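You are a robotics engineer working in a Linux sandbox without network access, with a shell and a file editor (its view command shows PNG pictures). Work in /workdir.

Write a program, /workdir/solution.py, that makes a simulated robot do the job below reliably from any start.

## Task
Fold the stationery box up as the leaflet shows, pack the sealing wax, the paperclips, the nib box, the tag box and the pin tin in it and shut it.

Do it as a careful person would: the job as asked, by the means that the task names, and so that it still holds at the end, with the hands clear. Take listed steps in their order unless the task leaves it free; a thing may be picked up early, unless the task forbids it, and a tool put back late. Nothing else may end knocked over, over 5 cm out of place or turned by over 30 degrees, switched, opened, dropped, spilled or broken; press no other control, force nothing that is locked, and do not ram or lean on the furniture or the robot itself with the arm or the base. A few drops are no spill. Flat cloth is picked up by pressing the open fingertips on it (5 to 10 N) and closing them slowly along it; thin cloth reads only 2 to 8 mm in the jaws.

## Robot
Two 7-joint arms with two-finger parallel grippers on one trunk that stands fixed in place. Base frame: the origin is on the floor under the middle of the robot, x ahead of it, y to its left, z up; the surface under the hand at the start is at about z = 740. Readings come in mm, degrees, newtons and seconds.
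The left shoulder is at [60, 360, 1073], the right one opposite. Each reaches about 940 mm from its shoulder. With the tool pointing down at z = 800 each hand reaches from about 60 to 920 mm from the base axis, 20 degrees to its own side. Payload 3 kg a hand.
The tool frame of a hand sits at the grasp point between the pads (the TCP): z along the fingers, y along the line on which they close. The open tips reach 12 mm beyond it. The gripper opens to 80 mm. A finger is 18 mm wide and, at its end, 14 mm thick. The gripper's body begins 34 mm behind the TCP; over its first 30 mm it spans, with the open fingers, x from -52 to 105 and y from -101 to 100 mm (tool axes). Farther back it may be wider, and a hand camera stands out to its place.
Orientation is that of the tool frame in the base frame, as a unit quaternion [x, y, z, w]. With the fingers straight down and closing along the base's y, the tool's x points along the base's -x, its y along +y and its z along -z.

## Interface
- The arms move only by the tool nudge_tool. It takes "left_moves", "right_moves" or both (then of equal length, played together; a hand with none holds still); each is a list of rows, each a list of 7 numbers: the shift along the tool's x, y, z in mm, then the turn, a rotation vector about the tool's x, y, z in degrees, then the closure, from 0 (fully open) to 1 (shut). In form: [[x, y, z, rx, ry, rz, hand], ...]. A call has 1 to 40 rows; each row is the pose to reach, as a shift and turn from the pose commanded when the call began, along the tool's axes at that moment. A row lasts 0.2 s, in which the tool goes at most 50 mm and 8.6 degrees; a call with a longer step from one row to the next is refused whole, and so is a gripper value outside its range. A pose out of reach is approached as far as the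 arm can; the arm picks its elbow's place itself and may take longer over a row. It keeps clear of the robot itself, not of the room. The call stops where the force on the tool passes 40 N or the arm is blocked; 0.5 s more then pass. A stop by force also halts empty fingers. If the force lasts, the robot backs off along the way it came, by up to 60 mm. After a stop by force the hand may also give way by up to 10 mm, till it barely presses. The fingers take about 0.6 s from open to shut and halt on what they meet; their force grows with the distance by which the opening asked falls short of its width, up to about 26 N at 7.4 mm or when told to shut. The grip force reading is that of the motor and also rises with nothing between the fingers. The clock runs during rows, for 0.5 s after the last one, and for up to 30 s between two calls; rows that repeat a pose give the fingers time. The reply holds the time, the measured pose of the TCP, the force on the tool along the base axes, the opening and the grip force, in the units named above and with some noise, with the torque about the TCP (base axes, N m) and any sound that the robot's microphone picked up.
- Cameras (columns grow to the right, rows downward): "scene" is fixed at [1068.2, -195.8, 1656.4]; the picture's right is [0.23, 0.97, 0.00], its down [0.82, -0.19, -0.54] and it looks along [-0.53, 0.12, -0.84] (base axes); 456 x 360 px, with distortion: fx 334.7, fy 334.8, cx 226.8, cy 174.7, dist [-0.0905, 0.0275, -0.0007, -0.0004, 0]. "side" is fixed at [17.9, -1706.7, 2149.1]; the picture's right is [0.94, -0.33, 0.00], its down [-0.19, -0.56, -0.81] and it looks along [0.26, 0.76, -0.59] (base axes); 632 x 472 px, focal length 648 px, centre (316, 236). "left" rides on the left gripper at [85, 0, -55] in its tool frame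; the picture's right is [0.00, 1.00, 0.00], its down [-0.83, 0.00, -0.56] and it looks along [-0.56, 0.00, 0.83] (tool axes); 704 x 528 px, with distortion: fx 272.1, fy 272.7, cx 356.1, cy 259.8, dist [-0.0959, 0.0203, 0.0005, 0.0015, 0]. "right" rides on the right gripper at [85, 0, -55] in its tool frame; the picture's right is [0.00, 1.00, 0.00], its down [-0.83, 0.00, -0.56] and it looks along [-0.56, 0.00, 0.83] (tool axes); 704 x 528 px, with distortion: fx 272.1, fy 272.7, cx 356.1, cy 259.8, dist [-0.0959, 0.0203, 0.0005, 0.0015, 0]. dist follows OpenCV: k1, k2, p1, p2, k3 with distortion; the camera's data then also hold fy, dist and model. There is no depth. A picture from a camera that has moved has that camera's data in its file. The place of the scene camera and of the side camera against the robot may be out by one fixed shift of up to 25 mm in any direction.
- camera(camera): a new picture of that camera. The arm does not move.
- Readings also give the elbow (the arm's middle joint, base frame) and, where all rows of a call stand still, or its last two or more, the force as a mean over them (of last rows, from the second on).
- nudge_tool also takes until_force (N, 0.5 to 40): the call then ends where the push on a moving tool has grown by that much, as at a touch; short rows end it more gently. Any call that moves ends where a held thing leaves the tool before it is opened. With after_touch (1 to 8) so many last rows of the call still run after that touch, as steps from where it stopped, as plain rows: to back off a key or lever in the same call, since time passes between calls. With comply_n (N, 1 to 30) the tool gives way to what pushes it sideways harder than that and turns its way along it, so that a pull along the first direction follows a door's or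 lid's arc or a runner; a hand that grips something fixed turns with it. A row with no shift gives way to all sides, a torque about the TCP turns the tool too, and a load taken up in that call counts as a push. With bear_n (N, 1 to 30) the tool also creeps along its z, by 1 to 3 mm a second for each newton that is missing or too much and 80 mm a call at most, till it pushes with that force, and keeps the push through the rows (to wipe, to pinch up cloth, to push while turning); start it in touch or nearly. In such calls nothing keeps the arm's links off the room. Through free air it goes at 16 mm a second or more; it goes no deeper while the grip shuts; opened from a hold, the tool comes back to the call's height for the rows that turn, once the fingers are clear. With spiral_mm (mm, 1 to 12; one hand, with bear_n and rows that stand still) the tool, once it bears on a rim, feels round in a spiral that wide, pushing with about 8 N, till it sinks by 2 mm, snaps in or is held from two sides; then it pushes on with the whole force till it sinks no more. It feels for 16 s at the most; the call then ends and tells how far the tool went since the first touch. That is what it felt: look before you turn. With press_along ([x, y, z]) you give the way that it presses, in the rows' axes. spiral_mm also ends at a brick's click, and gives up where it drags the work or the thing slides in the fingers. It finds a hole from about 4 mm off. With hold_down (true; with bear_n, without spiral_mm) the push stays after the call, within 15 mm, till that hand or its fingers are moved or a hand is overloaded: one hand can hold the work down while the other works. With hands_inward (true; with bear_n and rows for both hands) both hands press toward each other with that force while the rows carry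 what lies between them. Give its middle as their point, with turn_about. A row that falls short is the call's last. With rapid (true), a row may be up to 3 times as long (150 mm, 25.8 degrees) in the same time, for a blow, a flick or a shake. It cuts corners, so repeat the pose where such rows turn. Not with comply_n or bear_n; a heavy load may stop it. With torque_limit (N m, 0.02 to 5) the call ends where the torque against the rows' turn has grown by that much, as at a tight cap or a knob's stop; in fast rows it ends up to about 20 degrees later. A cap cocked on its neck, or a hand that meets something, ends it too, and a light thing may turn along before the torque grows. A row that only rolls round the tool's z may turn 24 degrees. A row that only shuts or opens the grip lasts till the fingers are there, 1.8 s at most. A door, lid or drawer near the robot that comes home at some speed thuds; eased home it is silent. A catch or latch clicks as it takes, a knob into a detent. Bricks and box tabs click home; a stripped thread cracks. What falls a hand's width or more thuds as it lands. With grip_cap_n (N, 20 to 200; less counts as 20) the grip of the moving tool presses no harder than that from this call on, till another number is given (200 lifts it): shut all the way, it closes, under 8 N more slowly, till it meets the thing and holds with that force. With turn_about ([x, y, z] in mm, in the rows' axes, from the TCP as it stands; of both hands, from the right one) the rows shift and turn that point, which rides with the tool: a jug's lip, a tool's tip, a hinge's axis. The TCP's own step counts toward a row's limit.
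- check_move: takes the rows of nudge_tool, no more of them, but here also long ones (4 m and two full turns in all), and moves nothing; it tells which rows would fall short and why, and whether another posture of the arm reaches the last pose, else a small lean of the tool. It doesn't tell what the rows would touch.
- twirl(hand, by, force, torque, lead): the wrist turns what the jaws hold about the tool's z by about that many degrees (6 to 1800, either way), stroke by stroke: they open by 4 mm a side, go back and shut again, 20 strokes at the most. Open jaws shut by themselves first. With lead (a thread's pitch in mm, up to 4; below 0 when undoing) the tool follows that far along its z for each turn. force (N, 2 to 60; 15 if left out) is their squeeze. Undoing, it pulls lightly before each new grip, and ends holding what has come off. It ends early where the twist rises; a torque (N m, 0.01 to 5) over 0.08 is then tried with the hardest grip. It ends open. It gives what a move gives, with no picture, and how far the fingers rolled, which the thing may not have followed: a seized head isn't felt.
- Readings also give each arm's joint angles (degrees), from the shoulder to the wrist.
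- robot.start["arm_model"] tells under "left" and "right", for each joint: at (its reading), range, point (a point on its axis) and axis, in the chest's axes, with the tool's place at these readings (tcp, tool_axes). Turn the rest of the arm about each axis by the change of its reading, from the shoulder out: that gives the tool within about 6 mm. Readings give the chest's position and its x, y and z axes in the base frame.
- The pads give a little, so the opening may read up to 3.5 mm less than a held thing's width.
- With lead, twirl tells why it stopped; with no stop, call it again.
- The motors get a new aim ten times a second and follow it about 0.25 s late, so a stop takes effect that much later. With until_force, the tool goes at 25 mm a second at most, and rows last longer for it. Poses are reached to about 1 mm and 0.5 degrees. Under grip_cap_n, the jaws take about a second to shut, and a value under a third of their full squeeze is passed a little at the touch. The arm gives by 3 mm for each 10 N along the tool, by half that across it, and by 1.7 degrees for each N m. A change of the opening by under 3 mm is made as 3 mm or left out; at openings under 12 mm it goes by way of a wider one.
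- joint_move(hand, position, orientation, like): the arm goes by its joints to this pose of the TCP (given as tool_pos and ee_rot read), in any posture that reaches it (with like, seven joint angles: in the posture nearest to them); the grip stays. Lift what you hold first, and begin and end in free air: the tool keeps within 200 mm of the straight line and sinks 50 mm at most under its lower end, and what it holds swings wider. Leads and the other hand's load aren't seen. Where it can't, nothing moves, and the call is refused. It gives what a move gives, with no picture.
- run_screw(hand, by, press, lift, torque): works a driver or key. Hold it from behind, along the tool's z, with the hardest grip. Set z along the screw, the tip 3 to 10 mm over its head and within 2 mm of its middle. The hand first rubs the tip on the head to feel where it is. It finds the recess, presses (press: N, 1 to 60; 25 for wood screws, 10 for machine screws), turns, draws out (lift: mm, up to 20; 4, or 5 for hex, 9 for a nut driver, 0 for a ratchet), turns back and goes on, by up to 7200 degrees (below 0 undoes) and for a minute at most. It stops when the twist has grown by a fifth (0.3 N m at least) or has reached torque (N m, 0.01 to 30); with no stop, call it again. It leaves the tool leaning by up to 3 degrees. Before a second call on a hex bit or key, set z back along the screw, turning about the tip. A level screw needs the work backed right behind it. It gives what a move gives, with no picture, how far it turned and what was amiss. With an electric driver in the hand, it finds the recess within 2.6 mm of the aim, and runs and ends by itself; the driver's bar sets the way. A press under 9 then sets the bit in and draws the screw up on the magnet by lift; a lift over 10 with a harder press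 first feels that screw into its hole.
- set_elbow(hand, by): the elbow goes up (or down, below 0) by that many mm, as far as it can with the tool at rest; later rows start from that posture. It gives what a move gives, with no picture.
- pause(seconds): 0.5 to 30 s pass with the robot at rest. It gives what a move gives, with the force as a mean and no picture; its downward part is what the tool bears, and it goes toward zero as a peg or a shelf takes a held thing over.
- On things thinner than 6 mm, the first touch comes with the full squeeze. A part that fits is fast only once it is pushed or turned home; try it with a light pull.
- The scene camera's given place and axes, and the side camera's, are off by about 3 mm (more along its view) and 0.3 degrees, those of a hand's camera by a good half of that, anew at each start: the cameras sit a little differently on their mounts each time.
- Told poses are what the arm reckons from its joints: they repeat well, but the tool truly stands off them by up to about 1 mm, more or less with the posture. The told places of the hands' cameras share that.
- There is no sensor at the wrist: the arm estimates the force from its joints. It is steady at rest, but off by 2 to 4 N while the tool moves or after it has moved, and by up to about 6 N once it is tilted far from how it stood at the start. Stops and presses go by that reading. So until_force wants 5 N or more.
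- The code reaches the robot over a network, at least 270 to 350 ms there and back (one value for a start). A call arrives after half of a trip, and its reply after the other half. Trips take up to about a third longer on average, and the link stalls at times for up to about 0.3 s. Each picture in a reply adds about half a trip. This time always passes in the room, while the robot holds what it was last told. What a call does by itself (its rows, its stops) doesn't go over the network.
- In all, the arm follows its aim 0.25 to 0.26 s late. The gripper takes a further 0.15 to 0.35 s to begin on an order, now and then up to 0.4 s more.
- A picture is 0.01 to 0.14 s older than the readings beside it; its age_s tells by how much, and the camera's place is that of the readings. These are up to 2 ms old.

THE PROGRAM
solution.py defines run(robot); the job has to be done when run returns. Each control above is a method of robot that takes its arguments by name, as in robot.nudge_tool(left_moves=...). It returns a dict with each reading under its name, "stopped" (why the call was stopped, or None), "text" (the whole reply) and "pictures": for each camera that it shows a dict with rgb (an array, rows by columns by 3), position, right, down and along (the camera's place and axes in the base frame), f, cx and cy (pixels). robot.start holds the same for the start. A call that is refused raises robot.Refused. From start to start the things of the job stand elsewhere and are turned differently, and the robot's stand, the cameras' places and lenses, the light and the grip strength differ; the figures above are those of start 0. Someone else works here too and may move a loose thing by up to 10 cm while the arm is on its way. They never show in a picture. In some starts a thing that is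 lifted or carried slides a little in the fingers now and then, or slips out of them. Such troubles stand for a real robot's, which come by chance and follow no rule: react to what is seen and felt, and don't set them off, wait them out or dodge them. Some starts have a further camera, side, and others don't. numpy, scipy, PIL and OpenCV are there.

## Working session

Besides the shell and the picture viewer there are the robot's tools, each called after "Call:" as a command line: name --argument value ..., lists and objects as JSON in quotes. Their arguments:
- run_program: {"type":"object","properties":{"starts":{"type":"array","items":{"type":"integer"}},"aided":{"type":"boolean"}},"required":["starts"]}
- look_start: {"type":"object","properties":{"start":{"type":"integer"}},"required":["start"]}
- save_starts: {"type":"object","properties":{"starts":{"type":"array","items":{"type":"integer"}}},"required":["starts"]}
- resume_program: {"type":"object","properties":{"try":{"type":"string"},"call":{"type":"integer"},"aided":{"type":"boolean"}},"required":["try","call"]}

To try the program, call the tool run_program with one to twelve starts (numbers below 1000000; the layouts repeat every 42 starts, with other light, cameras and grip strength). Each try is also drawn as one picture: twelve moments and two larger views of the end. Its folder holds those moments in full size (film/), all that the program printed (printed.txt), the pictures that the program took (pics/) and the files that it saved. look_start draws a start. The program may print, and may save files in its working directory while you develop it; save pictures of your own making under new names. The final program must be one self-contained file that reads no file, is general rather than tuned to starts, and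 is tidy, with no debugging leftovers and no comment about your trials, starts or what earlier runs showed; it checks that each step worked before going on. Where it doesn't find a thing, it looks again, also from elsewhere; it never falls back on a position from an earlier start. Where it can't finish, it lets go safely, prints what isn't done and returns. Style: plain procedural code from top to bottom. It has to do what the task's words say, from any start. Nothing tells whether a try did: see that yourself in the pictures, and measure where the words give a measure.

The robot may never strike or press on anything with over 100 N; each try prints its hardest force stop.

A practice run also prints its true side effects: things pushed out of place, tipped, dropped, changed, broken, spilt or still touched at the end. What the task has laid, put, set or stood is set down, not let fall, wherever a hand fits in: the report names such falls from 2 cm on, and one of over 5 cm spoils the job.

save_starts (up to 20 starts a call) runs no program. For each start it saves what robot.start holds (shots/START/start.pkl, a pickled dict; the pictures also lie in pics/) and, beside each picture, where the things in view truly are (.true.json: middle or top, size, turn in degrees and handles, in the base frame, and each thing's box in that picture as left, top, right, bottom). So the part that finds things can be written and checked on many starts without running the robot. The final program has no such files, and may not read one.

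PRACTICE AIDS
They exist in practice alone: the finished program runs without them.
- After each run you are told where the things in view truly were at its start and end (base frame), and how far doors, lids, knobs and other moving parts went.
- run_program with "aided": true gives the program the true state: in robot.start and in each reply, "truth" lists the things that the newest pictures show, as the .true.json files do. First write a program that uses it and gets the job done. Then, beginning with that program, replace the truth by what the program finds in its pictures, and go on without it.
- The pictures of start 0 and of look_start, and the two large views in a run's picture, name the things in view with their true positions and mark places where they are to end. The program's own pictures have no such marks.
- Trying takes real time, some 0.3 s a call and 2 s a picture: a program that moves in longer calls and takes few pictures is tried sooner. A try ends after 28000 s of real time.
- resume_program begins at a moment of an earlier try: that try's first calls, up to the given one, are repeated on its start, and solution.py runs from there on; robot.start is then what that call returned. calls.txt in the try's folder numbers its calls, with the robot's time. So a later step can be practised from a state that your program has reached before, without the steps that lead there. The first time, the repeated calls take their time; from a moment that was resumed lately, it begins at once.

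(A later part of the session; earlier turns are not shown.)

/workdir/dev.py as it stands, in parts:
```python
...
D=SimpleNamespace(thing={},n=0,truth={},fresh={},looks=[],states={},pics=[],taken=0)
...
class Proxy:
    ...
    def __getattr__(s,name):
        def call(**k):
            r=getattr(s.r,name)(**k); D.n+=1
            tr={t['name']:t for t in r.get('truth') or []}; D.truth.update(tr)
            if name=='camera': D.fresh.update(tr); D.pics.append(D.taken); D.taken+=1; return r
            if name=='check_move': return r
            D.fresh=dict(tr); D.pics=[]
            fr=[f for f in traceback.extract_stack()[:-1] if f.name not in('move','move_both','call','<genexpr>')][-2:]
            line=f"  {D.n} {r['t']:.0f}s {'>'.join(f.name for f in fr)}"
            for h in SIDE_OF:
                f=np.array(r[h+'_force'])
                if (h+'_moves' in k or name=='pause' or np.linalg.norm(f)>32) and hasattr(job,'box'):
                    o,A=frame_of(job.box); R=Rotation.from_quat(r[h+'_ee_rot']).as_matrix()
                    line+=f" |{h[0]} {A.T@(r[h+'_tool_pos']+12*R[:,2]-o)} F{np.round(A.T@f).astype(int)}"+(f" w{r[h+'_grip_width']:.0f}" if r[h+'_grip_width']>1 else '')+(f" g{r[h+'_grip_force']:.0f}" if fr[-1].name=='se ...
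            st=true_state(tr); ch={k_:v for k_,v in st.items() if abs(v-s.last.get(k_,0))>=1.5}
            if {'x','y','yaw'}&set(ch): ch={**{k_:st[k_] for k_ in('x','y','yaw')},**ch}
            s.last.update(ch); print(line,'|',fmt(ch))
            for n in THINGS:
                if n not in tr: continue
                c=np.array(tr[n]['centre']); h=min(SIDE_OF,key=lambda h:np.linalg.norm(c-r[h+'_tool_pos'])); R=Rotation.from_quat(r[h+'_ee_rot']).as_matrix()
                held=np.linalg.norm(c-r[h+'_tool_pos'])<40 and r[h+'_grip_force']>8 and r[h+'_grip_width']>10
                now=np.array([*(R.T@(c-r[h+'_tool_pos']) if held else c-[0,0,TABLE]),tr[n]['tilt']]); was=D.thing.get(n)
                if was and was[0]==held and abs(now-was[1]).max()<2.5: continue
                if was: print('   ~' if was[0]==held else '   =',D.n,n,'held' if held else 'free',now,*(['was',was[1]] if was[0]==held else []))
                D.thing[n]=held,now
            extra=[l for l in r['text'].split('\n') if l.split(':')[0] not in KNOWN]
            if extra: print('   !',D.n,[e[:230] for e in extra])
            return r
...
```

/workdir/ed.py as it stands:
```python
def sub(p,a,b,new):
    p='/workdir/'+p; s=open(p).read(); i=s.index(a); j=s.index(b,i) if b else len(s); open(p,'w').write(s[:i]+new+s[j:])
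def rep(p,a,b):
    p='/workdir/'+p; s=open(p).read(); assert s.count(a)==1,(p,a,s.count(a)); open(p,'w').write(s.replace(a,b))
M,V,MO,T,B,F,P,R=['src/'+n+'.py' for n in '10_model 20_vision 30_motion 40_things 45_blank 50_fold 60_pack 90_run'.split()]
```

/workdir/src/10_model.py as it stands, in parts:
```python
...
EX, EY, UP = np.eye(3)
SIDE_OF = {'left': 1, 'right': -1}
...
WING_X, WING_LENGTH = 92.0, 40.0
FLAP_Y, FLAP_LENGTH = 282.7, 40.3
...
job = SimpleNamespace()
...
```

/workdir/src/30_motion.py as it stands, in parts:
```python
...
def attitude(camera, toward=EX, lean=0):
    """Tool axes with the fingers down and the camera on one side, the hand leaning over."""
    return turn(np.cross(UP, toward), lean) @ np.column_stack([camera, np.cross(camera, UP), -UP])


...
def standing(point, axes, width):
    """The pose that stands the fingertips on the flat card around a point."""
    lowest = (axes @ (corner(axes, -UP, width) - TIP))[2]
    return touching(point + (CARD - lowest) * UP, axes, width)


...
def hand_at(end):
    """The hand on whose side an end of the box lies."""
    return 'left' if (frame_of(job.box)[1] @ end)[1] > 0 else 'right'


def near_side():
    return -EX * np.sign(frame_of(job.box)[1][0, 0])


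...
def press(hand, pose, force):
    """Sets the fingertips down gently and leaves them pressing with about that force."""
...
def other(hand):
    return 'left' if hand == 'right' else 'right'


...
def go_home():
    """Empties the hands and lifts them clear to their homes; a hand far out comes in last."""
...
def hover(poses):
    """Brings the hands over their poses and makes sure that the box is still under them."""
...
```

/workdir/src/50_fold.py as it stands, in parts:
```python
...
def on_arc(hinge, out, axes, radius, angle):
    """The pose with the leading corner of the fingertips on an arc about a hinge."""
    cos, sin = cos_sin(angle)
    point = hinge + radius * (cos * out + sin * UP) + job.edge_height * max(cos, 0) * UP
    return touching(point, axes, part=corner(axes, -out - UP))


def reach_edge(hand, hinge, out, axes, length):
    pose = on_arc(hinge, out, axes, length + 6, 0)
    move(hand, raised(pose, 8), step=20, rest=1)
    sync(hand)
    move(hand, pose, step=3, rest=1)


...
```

Call:
resume_program --try "082_start2" --call 194

```text
start 2: the program ran to its end; ended at 510 s after 38 calls; force stops 0; side effects: none; picture: runs/088_start2/film.png
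truly, at the start (base frame, mm): stationery box middle [592.0, 225.0, 741.0], turned 150.0 degrees; sealing wax middle [477.0, -208.0, 749.0], turned -53.0 degrees; stationery box inside top [592.0, 223.0, 743.0], turned 150.0 degrees; paperclips middle [641.0, -162.0, 750.0], turned 13.0 degrees; nib box middle [470.0, 564.0, 749.0], turned 7.0 degrees; tag box middle [613.0, 489.0, 749.0], turned -143.0 degrees; pin tin middle [534.0, -334.0, 750.0], turned -13.0 degrees; stationery box right front ear middle [542.0, 378.0, 741.0], turned to -0.0 degrees (shut 90.0, open 0.0); stationery box inner wall middle [672.0, 363.0, 741.0], turned to 0.0 degrees (shut 90.0, open 0.0); stationery box right side middle [488.0, 285.0, 741.0], turned to 0.0 degrees (shut 90.0, open 0.0); stationery box wall top middle [659.0, 340.0, 741.0], turned to -0.0 degrees (shut 90.0, open 0.0); stationery box front wall middle [645.0, 317.0, 741.0], turned to -0.0 degrees (shut 90.0, open 0.0); stationery box lid flap middle [441.0, -37.0, 741.0], turned to 0.0 degrees (shut 90.0, open 0.0); stationery box lid middle [489.0, 46.0, 741.0], turned to 0.0 degrees (shut 90.0, open 0.0); stationery box right lid wing middle [392.0, 99.0, 741.0], turned to 0.0 degrees (shut 90.0, open 0.0); stationery box right back ear middle [435.0, 194.0, 741.0], turned to 0.0 degrees (shut 90.0, open 0.0)
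truly, at the end (base frame, mm): stationery box middle [562.0, 72.0, 742.0], turned 179.0 degrees; sealing wax middle [440.0, -380.0, 749.0], turned -50.0 degrees; stationery box inside top [562.0, 70.0, 743.0], turned 179.0 degrees; paperclips middle [710.0, -271.0, 750.0], turned 13.0 degrees; nib box middle [470.0, 564.0, 749.0], turned 7.0 degrees; tag box middle [613.0, 489.0, 749.0], turned -143.0 degrees; pin tin middle [534.0, -334.0, 750.0], turned -13.0 degrees; stationery box right front ear middle [492.0, 154.0, 770.0], turned to 86.9 degrees (shut 90.0, open 0.0); stationery box lid flap middle [555.0, -230.0, 742.0], turned to 0.0 degrees (shut 90.0, open 0.0); stationery box inner wall middle [566.0, 232.0, 742.0], turned to 0.1 degrees (shut 90.0, open 0.0); stationery box wall top middle [565.0, 205.0, 742.0], turned to -0.1 degrees (shut 90.0, open 0.0); stationery box left front ear middle [636.0, 151.0, 770.0], turned to 85.8 degrees (shut 90.0, open 0.0); stationery box front wall middle [565.0, 178.0, 742.0], turned to 0.0 degrees (shut 90.0, open 0.0); stationery box lid middle [557.0, -134.0, 741.0], turned to 0.0 degrees (shut 90.0, open 0.0); stationery box right lid wing middle [447.0, -135.0, 742.0], turned to 0.0 degrees (shut 90.0, open 0.0); stationery box right side middle [461.0, 75.0, 765.0], turned to 79.5 degrees (shut 90.0, open 0.0)
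truly, parts that move: stationery box right front ear turns from 90 (shut) to 0 (open) degrees: -0 at the start, -0 to 86.9 on the way, 86.9 at the end; stationery box inner wall turns from 90 (shut) to 0 (open) degrees: 0 at the start, 0 to 0.1 on the way, 0.1 at the end; stationery box right side turns from 90 (shut) to 0 (open) degrees: 0 at the start, 0 to 79.5 on the way, 79.5 at the end; stationery box wall top turns from 90 (shut) to 0 (open) degrees: -0 at the start, -0.1 to -0 on the way, -0.1 at the end; stationery box front wall turns from 90 (shut) to 0 (open) degrees: -0 at the start, -0 to -0 on the way, 0 at the end; stationery box lid flap turns from 90 (shut) to 0 (open) degrees: 0 at the start, 0 to 0 on the way, 0 at the end; stationery box lid turns from 90 (shut) to 0 (open) degrees: 0 at the start, 0 to 0 on the way, 0 at the end; stationery box right lid wing turns from 90 (shut) to 0 (open) degrees: 0 at the start, 0 to 0 on the way, 0 at the end
```

```bash
cd /workdir; grep -E '^   [!~]|^RES|Trying|Stopped|Error' runs/088*/log.txt | cut -c1-260
```

```text
RES (18, 0) [[24.7, 47.1, 14.4, 98.5, -18.0, 36.3, -132.1], [4.3, 23.0, 27.8, 148.6, 75.8, 5.0, -44.5]] [[311.0, 222.0, 1229.0], [246.9, -307.2, 1335.1]]
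RES (24, 0) [[24.6, 47.1, 14.4, 98.6, -18.0, 36.3, -132.1], [-26.7, 33.3, 53.3, 151.4, 62.2, -4.5, -41.6]] [[311.0, 222.1, 1230.0], [280.8, -397.0, 1310.0]]
RES (18, -40) [[2.9, 56.6, 39.9, 95.9, -48.3, 45.8, -115.8], [-32.6, 35.4, 37.5, 149.3, -71.0, 2.8, 71.8]] [[356.2, 291.9, 1194.0], [285.9, -444.8, 1293.0]]
RES home [[-18.4, -4.9, 33.3, 133.9, 3.4, 49.8, 12.2], [4.5, -4.0, 10.6, 133.5, 0.8, 50.4, 14.5]] [[114.0, 330.0, 1394.0], [118.0, -340.1, 1394.0]]
```

```bash
cd /workdir && python3 - <<'E'
from ed import *
rep('dev.py',"            D.fresh=dict(tr); D.pics=[]\n","            D.fresh=dict(tr); D.pics=[]\n            with open('joints.txt','a') as f: f.write(f\"{D.n} {[r[h+k_] for k_ in('_joint angles','_elbow','_tool_pos') for h in SIDE_OF]}\\n\")\n")
E
cat > m_arm.py <<'E'
def main():
    job.edge_height=0; n=near_side()
    for tag,hand,hinge,out,axes,length,stance in (
        ('inner',hand_at(-EY),-131*EY,-EY,attitude(-EY,n,16),51.5,(50*EY,attitude(EY,EY,12),80)),
        ('flap',hand_at(EY),FLAP_Y*EY,EY,attitude(EY,n,15),FLAP_LENGTH,(155*EY,attitude(-EY,-EY,12),80)),
        ('wing',hand_at(EY),WING_X*n+254*EY,n,attitude(n,EY,18),WING_LENGTH,(-20*n+120*EY,attitude(-n),80))):
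        holder=other(hand)
        hover({holder: standing(*stance), hand: on_arc(hinge,out,axes,length, 0)})
        press(holder, standing(*stance), 24)
        reach_edge(hand,hinge,out,axes,length)
        if tag!='wing': go_home()
    for c in ('scene','side'):
        with suppress(Exception): job.robot.camera(camera=c)
E
./build.py main=m_arm.py from=082_start2:194
```

```text
(no output)
```

Call:
resume_program --try "082_start2" --call 194

```text
start 2: the program ran to its end; ended at 500 s after 31 calls; force stops 0; side effects: vr box is still touched; vr box lid is still touched; picture: runs/089_start2/film.png
truly, at the start (base frame, mm): stationery box middle [592.0, 225.0, 741.0], turned 150.0 degrees; sealing wax middle [477.0, -208.0, 749.0], turned -53.0 degrees; stationery box inside top [592.0, 223.0, 743.0], turned 150.0 degrees; paperclips middle [641.0, -162.0, 750.0], turned 13.0 degrees; nib box middle [470.0, 564.0, 749.0], turned 7.0 degrees; tag box middle [613.0, 489.0, 749.0], turned -143.0 degrees; pin tin middle [534.0, -334.0, 750.0], turned -13.0 degrees; stationery box right front ear middle [542.0, 378.0, 741.0], turned to -0.0 degrees (shut 90.0, open 0.0); stationery box inner wall middle [672.0, 363.0, 741.0], turned to 0.0 degrees (shut 90.0, open 0.0); stationery box right side middle [488.0, 285.0, 741.0], turned to 0.0 degrees (shut 90.0, open 0.0); stationery box wall top middle [659.0, 340.0, 741.0], turned to -0.0 degrees (shut 90.0, open 0.0); stationery box front wall middle [645.0, 317.0, 741.0], turned to -0.0 degrees (shut 90.0, open 0.0); stationery box lid flap middle [441.0, -37.0, 741.0], turned to 0.0 degrees (shut 90.0, open 0.0); stationery box lid middle [489.0, 46.0, 741.0], turned to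 0.0 degrees (shut 90.0, open 0.0); stationery box right lid wing middle [392.0, 99.0, 741.0], turned to 0.0 degrees (shut 90.0, open 0.0); stationery box right back ear middle [435.0, 194.0, 741.0], turned to 0.0 degrees (shut 90.0, open 0.0)
truly, at the end (base frame, mm): stationery box middle [564.0, 71.0, 741.0], turned 179.0 degrees; sealing wax middle [440.0, -380.0, 749.0], turned -50.0 degrees; stationery box inside top [564.0, 70.0, 743.0], turned 179.0 degrees; paperclips middle [710.0, -271.0, 750.0], turned 13.0 degrees; nib box middle [470.0, 564.0, 749.0], turned 7.0 degrees; tag box middle [613.0, 489.0, 749.0], turned -143.0 degrees; pin tin middle [534.0, -334.0, 750.0], turned -13.0 degrees; stationery box back wall middle [562.0, -34.0, 741.0], turned to -0.0 degrees (shut 90.0, open 0.0); stationery box right lid wing middle [449.0, -135.0, 742.0], turned to 0.1 degrees (shut 90.0, open 0.0); stationery box left back ear middle [636.0, -10.0, 770.0], turned to 86.0 degrees (shut 90.0, open 0.0); stationery box lid middle [559.0, -135.0, 741.0], turned to 0.0 degrees (shut 90.0, open 0.0); stationery box right back ear middle [488.0, -8.0, 770.0], turned to 84.4 degrees (shut 90.0, open 0.0); stationery box left lid wing middle [669.0, -141.0, 742.0], turned to 0.1 degrees (shut 90.0, open 0.0); stationery box left side middle [665.0, 69.0, 765.0], turned to 80.2 degrees (shut 90.0, open 0.0); stationery box lid flap middle [557.0, -231.0, 742.0], turned to 0.0 degrees (shut 90.0, open 0.0); stationery box right side middle [463.0, 74.0, 765.0], turned to 79.5 degrees (shut 90.0, open 0.0)
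truly, parts that move: stationery box right front ear turns from 90 (shut) to 0 (open) degrees: -0 at the start, -0 to 86.9 on the way, 86.8 at the end; stationery box inner wall turns from 90 (shut) to 0 (open) degrees: 0 at the start, 0 to 0.1 on the way, 0.1 at the end; stationery box right side turns from 90 (shut) to 0 (open) degrees: 0 at the start, 0 to 79.5 on the way, 79.5 at the end; stationery box wall top turns from 90 (shut) to 0 (open) degrees: -0 at the start, -0.1 to -0 on the way, -0.1 at the end; stationery box front wall turns from 90 (shut) to 0 (open) degrees: -0 at the start, -0 to -0 on the way, 0 at the end; stationery box lid flap turns from 90 (shut) to 0 (open) degrees: 0 at the start, 0 to 0 on the way, 0 at the end; stationery box lid turns from 90 (shut) to 0 (open) degrees: 0 at the start, 0 to 0 on the way, 0 at the end; stationery box right lid wing turns from 90 (shut) to 0 (open) degrees: 0 at the start, 0 to 0.1 on the way, 0.1 at the end
```

```bash
cd /workdir; grep -E '^   [!~]|^RES|Trying|Stopped|Error' runs/089*/log.txt | cut -c1-260; tail -7 runs/089*/joints.txt; ls runs/089*/pics | tail -4
```

```text
215 [[13.1, -3.8, 2.0, 133.6, 0.4, 50.0, 14.8], [21.4, -3.5, -6.2, 133.4, -0.6, 50.2, 15.6], [119.1, 343.0, 1394.1], [120.8, -345.9, 1392.9], [540.5, 230.0, 1004.7], [541.1, -230.2, 1003.7]]
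216 [[17.2, 39.5, 23.0, 100.8, -21.0, 44.2, -131.0], [29.1, 5.2, 1.9, 155.0, 58.1, 17.7, -22.6], [298.2, 252.0, 1268.9], [155.0, -303.9, 1379.9], [579.9, -46.4, 838.7], [416.1, -166.0, 840.2]]
219 [[19.7, 48.8, 19.9, 97.5, -24.4, 38.4, -128.6], [29.1, 5.2, 1.9, 155.0, 58.1, 17.7, -22.6], [322.0, 236.0, 1223.0], [155.0, -303.9, 1379.9], [580.5, -48.7, 759.2], [416.1, -166.1, 840.2]]
220 [[20.0, 49.3, 19.5, 97.3, -25.0, 37.5, -128.2], [29.1, 5.2, 1.9, 155.0, 58.1, 17.7, -22.6], [322.9, 234.9, 1219.9], [155.0, -303.9, 1379.9], [581.4, -49.8, 755.2], [415.7, -166.0, 840.5]]
221 [[20.1, 49.3, 19.5, 97.3, -25.1, 37.4, -128.1], [29.1, 5.2, 1.9, 155.0, 58.1, 17.7, -22.6], [323.0, 234.1, 1220.2], [155.0, -303.9, 1379.9], [581.4, -49.9, 755.2], [415.7, -166.0, 840.5]]
222 [[20.1, 49.4, 19.5, 97.3, -25.1, 37.4, -128.1], [29.5, 20.6, 3.5, 147.6, 82.3, 13.8, -46.9], [323.0, 234.1, 1220.2], [221.0, -263.1, 1339.9], [581.5, -50.0, 755.2], [409.8, -169.1, 764.1]]
223 [[20.1, 49.4, 19.5, 97.2, -25.1, 37.4, -128.1], [29.1, 22.3, 4.0, 146.4, 85.4, 13.1, -50.2], [323.0, 234.1, 1220.2], [229.0, -260.1, 1334.1], [581.6, -50.0, 755.2], [411.1, -169.3, 756.3]]
267_scene.json
267_scene.png
268_side.json
268_side.png
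```

```bash
cd /workdir && wc -l src/* && cat ed.py build.py
```

```text
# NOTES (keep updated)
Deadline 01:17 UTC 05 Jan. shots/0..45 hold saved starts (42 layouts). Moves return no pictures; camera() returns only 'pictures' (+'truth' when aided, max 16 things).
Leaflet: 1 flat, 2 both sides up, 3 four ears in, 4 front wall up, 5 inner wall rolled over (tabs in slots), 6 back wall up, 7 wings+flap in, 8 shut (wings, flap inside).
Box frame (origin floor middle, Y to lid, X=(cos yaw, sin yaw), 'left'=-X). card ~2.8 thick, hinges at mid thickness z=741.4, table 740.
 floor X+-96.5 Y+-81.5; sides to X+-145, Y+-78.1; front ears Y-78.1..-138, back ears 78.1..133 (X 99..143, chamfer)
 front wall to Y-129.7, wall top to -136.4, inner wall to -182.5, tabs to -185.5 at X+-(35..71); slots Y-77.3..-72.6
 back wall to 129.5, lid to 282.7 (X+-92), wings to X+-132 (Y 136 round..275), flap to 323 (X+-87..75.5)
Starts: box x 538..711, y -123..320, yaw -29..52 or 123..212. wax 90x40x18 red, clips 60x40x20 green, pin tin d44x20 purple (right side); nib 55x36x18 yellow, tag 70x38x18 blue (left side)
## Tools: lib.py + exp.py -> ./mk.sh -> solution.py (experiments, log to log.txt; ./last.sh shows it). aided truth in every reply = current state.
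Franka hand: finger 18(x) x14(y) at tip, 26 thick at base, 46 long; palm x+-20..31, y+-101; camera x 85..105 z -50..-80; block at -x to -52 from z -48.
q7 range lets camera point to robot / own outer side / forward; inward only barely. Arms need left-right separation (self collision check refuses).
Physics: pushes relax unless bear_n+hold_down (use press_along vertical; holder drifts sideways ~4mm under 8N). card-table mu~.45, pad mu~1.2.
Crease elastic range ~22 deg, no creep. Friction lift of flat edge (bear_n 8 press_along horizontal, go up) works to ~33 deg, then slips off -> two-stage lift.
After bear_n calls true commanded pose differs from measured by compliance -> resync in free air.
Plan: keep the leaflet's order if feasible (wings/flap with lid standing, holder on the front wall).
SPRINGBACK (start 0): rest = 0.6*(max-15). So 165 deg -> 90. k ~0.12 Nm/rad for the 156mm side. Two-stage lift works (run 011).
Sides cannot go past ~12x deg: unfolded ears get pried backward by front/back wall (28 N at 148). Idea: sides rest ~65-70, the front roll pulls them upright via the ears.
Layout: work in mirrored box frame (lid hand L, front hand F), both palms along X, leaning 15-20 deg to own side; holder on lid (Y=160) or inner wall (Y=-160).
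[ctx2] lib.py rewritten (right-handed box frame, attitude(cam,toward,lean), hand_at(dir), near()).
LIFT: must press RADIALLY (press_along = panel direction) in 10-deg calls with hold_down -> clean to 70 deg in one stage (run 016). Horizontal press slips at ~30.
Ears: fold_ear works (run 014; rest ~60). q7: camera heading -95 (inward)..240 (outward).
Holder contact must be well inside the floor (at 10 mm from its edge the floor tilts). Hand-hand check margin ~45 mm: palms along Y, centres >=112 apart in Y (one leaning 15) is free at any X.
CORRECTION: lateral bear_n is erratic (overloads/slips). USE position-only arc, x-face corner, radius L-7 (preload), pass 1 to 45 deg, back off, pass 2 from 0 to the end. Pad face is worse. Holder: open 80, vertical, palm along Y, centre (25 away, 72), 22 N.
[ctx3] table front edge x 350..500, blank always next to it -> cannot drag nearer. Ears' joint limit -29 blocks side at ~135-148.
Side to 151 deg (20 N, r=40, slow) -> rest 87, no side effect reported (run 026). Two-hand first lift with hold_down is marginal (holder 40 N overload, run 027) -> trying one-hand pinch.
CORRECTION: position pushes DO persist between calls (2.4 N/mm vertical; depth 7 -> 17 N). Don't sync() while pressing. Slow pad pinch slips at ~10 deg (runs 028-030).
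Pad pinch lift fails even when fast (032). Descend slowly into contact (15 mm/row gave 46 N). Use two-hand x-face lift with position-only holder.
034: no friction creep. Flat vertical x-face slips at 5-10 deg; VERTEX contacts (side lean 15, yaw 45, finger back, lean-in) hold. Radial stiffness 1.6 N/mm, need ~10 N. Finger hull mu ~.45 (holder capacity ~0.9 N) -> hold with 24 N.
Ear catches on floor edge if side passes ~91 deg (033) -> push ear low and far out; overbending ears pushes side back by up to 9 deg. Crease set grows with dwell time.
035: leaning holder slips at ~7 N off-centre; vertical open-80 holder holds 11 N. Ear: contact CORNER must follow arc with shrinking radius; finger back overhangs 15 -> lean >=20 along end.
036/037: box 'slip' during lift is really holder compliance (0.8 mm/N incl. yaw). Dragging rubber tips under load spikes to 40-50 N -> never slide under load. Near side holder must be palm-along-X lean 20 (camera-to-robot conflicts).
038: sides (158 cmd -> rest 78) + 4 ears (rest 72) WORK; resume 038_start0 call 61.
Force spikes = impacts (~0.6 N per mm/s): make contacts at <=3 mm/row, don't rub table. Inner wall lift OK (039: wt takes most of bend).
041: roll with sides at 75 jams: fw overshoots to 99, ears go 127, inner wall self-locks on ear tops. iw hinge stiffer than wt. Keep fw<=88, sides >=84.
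[ctx4] dwell>=5s gives rest=0.6*max.
  172 src/10_model.py
  333 src/20_vision.py
  221 src/30_motion.py
  236 src/40_things.py
   71 src/45_blank.py
  263 src/50_fold.py
  120 src/60_pack.py
   24 src/90_run.py
 1440 total
def sub(p,a,b,new):
    p='/workdir/'+p; s=open(p).read(); i=s.index(a); j=s.index(b,i) if b else len(s); open(p,'w').write(s[:i]+new+s[j:])
def rep(p,a,b):
    p='/workdir/'+p; s=open(p).read(); assert s.count(a)==1,(p,a,s.count(a)); open(p,'w').write(s.replace(a,b))
M,V,MO,T,B,F,P,R=['src/'+n+'.py' for n in '10_model 20_vision 30_motion 40_things 45_blank 50_fold 60_pack 90_run'.split()]
#!/usr/bin/env python3
"""build.py [final] [truth] [main=file] [from=run:call]"""
import sys,glob,pickle,base64,zlib
a=dict((x.split('=')+[1])[:2] for x in sys.argv[1:])
s=''.join(open(f).read() for f in sorted(glob.glob('/workdir/src/*.py')))
if 'final' not in a:
    s+=open('/workdir/dev.py').read()+f"USE_TRUTH={'truth' in a}\n"; r=None
    if 'from' in a:
        d,n=a['from'].split(':'); st=pickle.load(open(glob.glob(f'/workdir/runs/{d}*')[0]+'/states.pkl','rb'))
        r=base64.b64encode(zlib.compress(pickle.dumps((int(n),st[int(n)]))))
    s+=f'RESUME={r!r}\n'
    if 'main' in a: s+=open(a['main']).read()
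compile(s,'s','exec'); open('/workdir/solution.py','w').write(s)
import ast,builtins
src=''.join(open(f).read() for f in sorted(glob.glob('/workdir/src/*.py'))); import symtable
top=symtable.symtable(src,'s','exec'); known={x.get_name() for x in top.get_symbols() if x.is_assigned() or x.is_imported() or x.is_namespace()}; used=set()
def walk(t):
    for x in t.get_symbols():
        if x.is_referenced() and (x.is_global() or t is top): used.add(x.get_name())
    for c in t.get_children(): walk(c)
walk(top)
if used-known-set(dir(builtins)): print('UNDEFINED',used-known-set(dir(builtins)))
if known-used-{'run'}: print('unused',known-used-{'run'})
long=[k+1 for k,l in enumerate(src.split('\n')) if len(l)>105]
if long: print('long lines',long)
```

```bash
cd /workdir && cat src/10_model.py src/30_motion.py
```

```text
"""Folds the stationery box, packs the five things in it and shuts it.

The hand cameras find the table, the blank and the things. Things that lie in
the way are put aside and the blank is slid square in front of the robot. One
hand then holds the card while the other folds it. Card springs back, so each
crease is bent further than it is to stand. After every step both cameras
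measure the box again, and a step that did not take is repeated.

Box frame: the origin is on the table under the middle of the box's floor, y
runs toward the lid and z up. Lengths are in mm, angles in degrees.
"""
from collections import namedtuple
from contextlib import suppress
from functools import partial
from itertools import product
from types import SimpleNamespace

import cv2
import numpy as np
from scipy import ndimage
from scipy.spatial import ConvexHull
from scipy.spatial.transform import Rotation

EX, EY, UP = np.eye(3)
SIDE_OF = {'left': 1, 'right': -1}
TABLE = 740.0
CARD = 2.8

# Hinge lines and panel lengths of the flat blank.
SIDE_X, SIDE_LENGTH = 96.5, 48.5
EAR_Y = 78.1
WALL_Y, WALL_LENGTH = 81.5, 48.1
ROLL_WIDTH = 6.7
LID_LENGTH = 153.2
WING_X, WING_LENGTH = 92.0, 40.0
FLAP_Y, FLAP_LENGTH = 282.7, 40.3

# name: parent, a point of the hinge, the way out from the hinge, outline.
# Names that end in + or - are the mirrored panels at positive and negative x.
PANELS = {
    'floor': (None, (0, 0), (0, 1), [(96.5, -81.5), (96.5, 81.5)]),
    'front': ('floor', (0, -81.5), (0, -1), [(97, -81.5), (97, -129.7)]),
    'roll': ('front', (0, -129.7), (0, -1), [(95, -129.7), (95, -136.4)]),
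    'inner': ('roll', (0, -136.4), (0, -1), [(94, -136.4), (91, -182.5)]),
    'back': ('floor', (0, 81.5), (0, 1), [(97, 81.5), (97, 129.5)]),
    'lid': ('back', (0, 129.5), (0, 1), [(92, 129.5), (92, 282.7)]),
    'flap': ('lid', (0, 282.7), (0, 1), [(87, 282.7), (75.5, 323)]),
    'side+': ('floor', (96.5, 0), (1, 0),
              [(96.5, -78.1), (145, -78.1), (145, 78.1), (96.5, 78.1)]),
    'front ear+': ('side+', (0, -78.1), (0, -1),
                   [(99, -78.1), (143, -78.1), (143, -119), (133, -138), (100, -138)]),
    'back ear+': ('side+', (0, 78.1), (0, 1),
                  [(99, 78.1), (143, 78.1), (143, 115), (133, 134), (100, 134)]),
    'tab+': ('inner', (0, -182.5), (0, -1),
             [(35, -182.5), (71, -182.5), (70, -185.5), (36, -185.5)]),
    'wing+': ('lid', (92, 0), (1, 0),
              [(92, 136), (101, 139), (110, 146), (120, 158), (132, 180), (132, 261), (92, 276)]),
}

# name: length, width, height.
THINGS = {
    'sealing wax': (90, 40, 18),
    'paperclips': (60, 40, 20),
    'nib box': (55, 36, 18),
    'tag box': (70, 38, 18),
    'pin tin': (44, 44, 20),
}

# The hand in its own axes: a finger's corners from its pad, and the spans of palm and camera.
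FINGER = ((9, 0, 12), (9, 14, 12), (10.5, 23, -17), (10.5, 26, -36), (10.5, 0, -36))
BLOCKS = (((-21, 21), (-101, 101), (-36, -60)), ((-52, 105), (-30, 30), (-49, -80)))

Pose = namedtuple('Pose', 'position axes width')
Grip = namedtuple('Grip', 'score room size pose')

job = SimpleNamespace()


class Trouble(Exception):
    """A step did not go as it should."""


# ---------------------------------------------------------------- geometry

def vec(*values):
    return np.array(values, float)


def unit(v):
    return v / np.linalg.norm(v)


def cos_sin(angle):
    return np.cos(np.radians(angle)), np.sin(np.radians(angle))


def turn(axis, angle):
    return cv2.Rodrigues(np.radians(angle) * np.array(axis, float))[0]


def panel_name(kind, out):
    return kind + ('+' if out[0] > 0 else '-')


def all_panels():
    """The panels of the whole blank: name, parent, hinge point, hinge axis, corners."""
    panels = []
    for name, (parent, hinge, out, outline) in PANELS.items():
        paired = name.endswith('+')
        if not paired:
            outline = outline + [(-x, y) for x, y in outline]
        for sign, mark in ((1, '+'), (-1, '-'))[:1 + paired]:
            corners = np.array([(sign * x, y, z) for x, y in outline for z in (0, CARD)])
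            panels.append((name.replace('+', mark), parent and parent.replace('+', mark),
                           vec(sign * hinge[0], hinge[1], CARD / 2),
                           np.cross(vec(sign * out[0], out[1], 0), UP), corners))
    return panels


BLANK = all_panels()


def frame_of(state):
    """The origin and axes of the box, or the middle and axes of a thing."""
    axes = turn(UP, state['yaw']) @ turn(EY, state.get('pitch', 0)) @ turn(EX, state.get('bank', 0))
    return vec(state['x'], state['y'], TABLE + state.get('z', 0)), axes


def in_base(state, points):
    origin, axes = frame_of(state)
    return origin + np.array(points) @ axes.T


def in_box(points):
    origin, axes = frame_of(job.box)
    return (points - origin) @ axes


def solids_of(name, state):
    """The corners, in the base frame, of the convex solids that make up the box or a thing."""
    if name in THINGS:
        if name == 'pin tin':
            outline = [cos_sin(angle) for angle in range(0, 360, 15)]
        else:
            outline = [(1, 1), (1, -1), (-1, -1), (-1, 1)]
        return [in_base(state, [vec(x, y, z) * THINGS[name] / 2 for x, y in outline for z in (-1, 1)])]
    frames, solids = {None: frame_of(state)}, []
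    for panel, parent, hinge, axis, corners in BLANK:
        origin, axes = frames[parent]
        folded = axes @ turn(axis, state.get(panel, 0))
        frames[panel] = origin + (axes - folded) @ hinge, folded
        solids.append(frames[panel][0] + corners @ folded.T)
    return solids


def hand_solids(pose):
    """The corners of the two fingers, the palm and the camera."""
    fingers = [[(front * x, side * (pose.width / 2 + y), z) for x, y, z in FINGER for front in (-1, 1)]
               for side in (-1, 1)]
    blocks = [list(product(*spans)) for spans in BLOCKS]
    return [pose.position + np.array(solid) @ pose.axes.T for solid in fingers + blocks]


def room_between(solids, obstacles):
    """How far the solids keep at least from the obstacles' hulls; below 0 if they overlap."""
    def beyond(one, another):
        planes = another.equations
        return (one.points @ planes[:, :3].T + planes[:, 3]).min(axis=0).max()

    return min(max(beyond(hull, obstacle), beyond(obstacle, hull))
               for hull in map(ConvexHull, solids) for obstacle in obstacles)


# ------------------------------------------------------------------ motion

TIP = vec(0, 0, 12)
GRIP_FORCE = 25
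HOME_POSTURE = vec(5, -4, 10, 133, 0, 51, 15)


def attitude(camera, toward=EX, lean=0):
    """Tool axes with the fingers down and the camera on one side, the hand leaning over."""
    return turn(np.cross(UP, toward), lean) @ np.column_stack([camera, np.cross(camera, UP), -UP])


def corner(axes, direction, width=0):
    """The corner of the fingertips that lies farthest in a direction."""
    corners = [vec(x, y * (14 + width / 2), 12) for x in (-9, 9) for y in (-1, 1)]
    return max(corners, key=lambda point: direction @ axes @ point)


def touching(point, axes, width=0, part=TIP):
    """The pose that puts a part of the fingers at a point of the box frame."""
    origin, box_axes = frame_of(job.box)
    return Pose(origin + box_axes @ (point - axes @ part), box_axes @ axes, width)


def standing(point, axes, width):
    """The pose that stands the fingertips on the flat card around a point."""
    lowest = (axes @ (corner(axes, -UP, width) - TIP))[2]
    return touching(point + (CARD - lowest) * UP, axes, width)


def raised(pose, by):
    return pose._replace(position=pose.position + by * UP)


def above(pose, height):
    return raised(pose, max(0, TABLE + height - pose.position[2]))


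def hand_at(end):
    """The hand on whose side an end of the box lies."""
    return 'left' if (frame_of(job.box)[1] @ end)[1] > 0 else 'right'


def near_side():
    return -EX * np.sign(frame_of(job.box)[1][0, 0])


def measured(hand):
    return Pose(vec(*job.reply[hand + '_tool_pos']),
                Rotation.from_quat(job.reply[hand + '_ee_rot']).as_matrix(),
                job.reply[hand + '_grip_width'])


def sync(*hands):
    """Takes the measured poses as the commanded ones; the hands must be free of load."""
    for hand in hands:
        job.aim[hand] = measured(hand)._replace(width=job.aim[hand].width)


def poses_along(hand, path, step):
    """Poses about a step apart along the path. Quick moves ease into each of its poses.

    In a half turn the camera goes round the outside, as the wrist cannot turn it inward.
    """
    poses, start = [], job.aim[hand]
    for end in path:
        way = end.position - start.position
        twist = Rotation.from_matrix(end.axes @ start.axes.T).as_rotvec(degrees=True)
        halfway = turn(twist, 0.5) @ start.axes
        if np.linalg.norm(twist) > 120 and SIDE_OF[hand] * halfway[1, 0] < -0.5:
            twist -= 360 * unit(twist)
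        count = int(max(np.linalg.norm(way) / step, np.linalg.norm(twist) / min(step, 8))) + 1
        paces = [1] * count
        if step >= 15 and np.linalg.norm(way) > 5:
            paces[-1:] = 0.55, 0.27, 0.13, 0.05
        poses += [Pose(start.position + part * way, turn(twist, part) @ start.axes, end.width)
                  for part in np.cumsum(paces) / count]
        start = end
    return poses


def row_to(pose, start):
    shift = start.axes.T @ (pose.position - start.position)
    twist = Rotation.from_matrix(start.axes.T @ pose.axes).as_rotvec(degrees=True)
    return [float(value) for value in (*shift, *twist, max(1 - pose.width / 80, 0))]


def move_both(paths, step=44, rest=0, **options):
    """Moves the hands along their paths; returns whether a touch that was felt for ended it."""
    tracks = {hand: poses_along(hand, path, step) for hand, path in paths.items()}
    count = max(map(len, tracks.values())) + rest
    for first in range(0, count, 40):
        part = {hand: (poses + count * poses[-1:])[first:min(first + 40, count)]
                for hand, poses in tracks.items()}
        rows = {hand + '_moves': [row_to(pose, job.aim[hand]) for pose in poses]
                for hand, poses in part.items()}
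        try:
            job.reply = job.robot.nudge_tool(**rows, **options)
        except job.robot.Refused as refusal:
            raise Trouble(refusal) from None
        job.aim.update({hand: poses[-1] for hand, poses in part.items()})
        job.clicks += job.reply['text'].count('click')
        why = job.reply['stopped'] or ('out of reach' if 'out of reach' in job.reply['text'] else '')
        if why:
            sync(*paths)
            if 'as much as was asked' in why:
                return True
            wait(1)
            raise Trouble(why)
    return False


def move(hand, *path, **options):
    return move_both({hand: path}, **options)


def set_width(hand, width):
    """Opens or shuts the fingers, going on if springy card ends the call early."""
    for _ in range(3):
        try:
            move(hand, job.aim[hand]._replace(width=width), rest=3)
            return measured(hand).width
        except Trouble:
            continue
    raise Trouble('the fingers are blocked')


def wait(seconds):
    job.reply = job.robot.pause(seconds=seconds)


def press(hand, pose, force):
    """Sets the fingertips down gently and leaves them pressing with about that force."""
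    move(hand, raised(pose, 4), step=30, rest=1)
    sync(hand)
    unloaded, depth = job.reply[hand + '_force'][2], force / 2.5
    for _ in range(3):
        move(hand, raised(pose, -depth), step=1.5, rest=1)
        missing = force - (job.reply[hand + '_force'][2] - unloaded)
        if abs(missing) < 3:
            break
        depth += np.clip(missing / 2.4, -4, 4)
    if abs(measured(hand).position[2] - pose.position[2]) > 4:
        raise Trouble('the fingers did not land on the card')


def lower(hand, pose):
    """Comes down to the pose, feeling for what is in the way; tells how far it stayed over it."""
    move(hand, raised(pose, 5), step=5, until_force=11)
    move(hand, pose, step=2, until_force=11)
    return job.aim[hand].position[2] - pose.position[2]


def let_go(hand):
    set_width(hand, measured(hand).width + 7)
    move(hand, raised(job.aim[hand], 30), step=8)


def release(hand):
    """Lets go of the card, or sets a thing down on what lies under it, if the hand holds either."""
    if job.aim[hand].width == 0 and measured(hand).width > 1.5:
        if measured(hand).width > 14:
            lower(hand, raised(job.aim[hand], TABLE + 16 - job.aim[hand].position[2]))
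        let_go(hand)


def other(hand):
    return 'left' if hand == 'right' else 'right'


def home_of(hand, clear_of=None):
    """A pose from which the camera overlooks the work, out of the way of the other hand's pose."""
    side = SIDE_OF[hand]
    out = max(230, side * clear_of.position[1] + 350) if clear_of else 230
    return Pose(vec(540, side * out, TABLE + 265), attitude(-EX), 80)


def over_the_box():
    return np.vstack(solids_of('box', job.box))[:, 2].max() - TABLE + 35


def passing_height(start, end):
    """A height at which the fingers, and a thing in them, pass over the box on this way."""
    corners = np.vstack(solids_of('box', job.box))
    gaps = np.linalg.norm((corners[:, None] - np.linspace(start, end, 20))[..., :2], axis=2)
    return corners[gaps.min(axis=1) < 125, 2].max(initial=TABLE + 20) - TABLE + 35


def go_home():
    """Empties the hands and lifts them clear to their homes; a hand far out comes in last."""
    for hand in SIDE_OF:
        release(hand)
    for rise in (max(130, over_the_box()), 230, 265):
        high = {hand: above(job.aim[hand], rise) for hand in SIDE_OF}
        try:
            move_both({hand: [pose] if abs(pose.position[1]) > 300 else [pose, home_of(hand)]
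                       for hand, pose in high.items()})
            move_both({hand: [home_of(hand)] for hand in SIDE_OF})
            break
        except Trouble:
            continue
    else:
        raise Trouble('the hands cannot get clear')
    for hand in SIDE_OF:
        if np.abs(job.reply[hand + '_joint angles'] - HOME_POSTURE).max() > 25:
            job.reply = job.robot.joint_move(
                hand=hand, position=home_of(hand).position.tolist(), like=HOME_POSTURE.tolist(),
                orientation=Rotation.from_matrix(home_of(hand).axes).as_quat().tolist())
    sync(*SIDE_OF)


def hover(poses):
    """Brings the hands over their poses and makes sure that the box is still under them."""
    move_both({hand: [above(pose, 100)] for hand, pose in poses.items()})
    sync(*poses)
    before = frame_of(job.box)[0]
    look()
    if np.linalg.norm(frame_of(job.box)[0] - before) > 15:
        raise Trouble('the box has moved')
```

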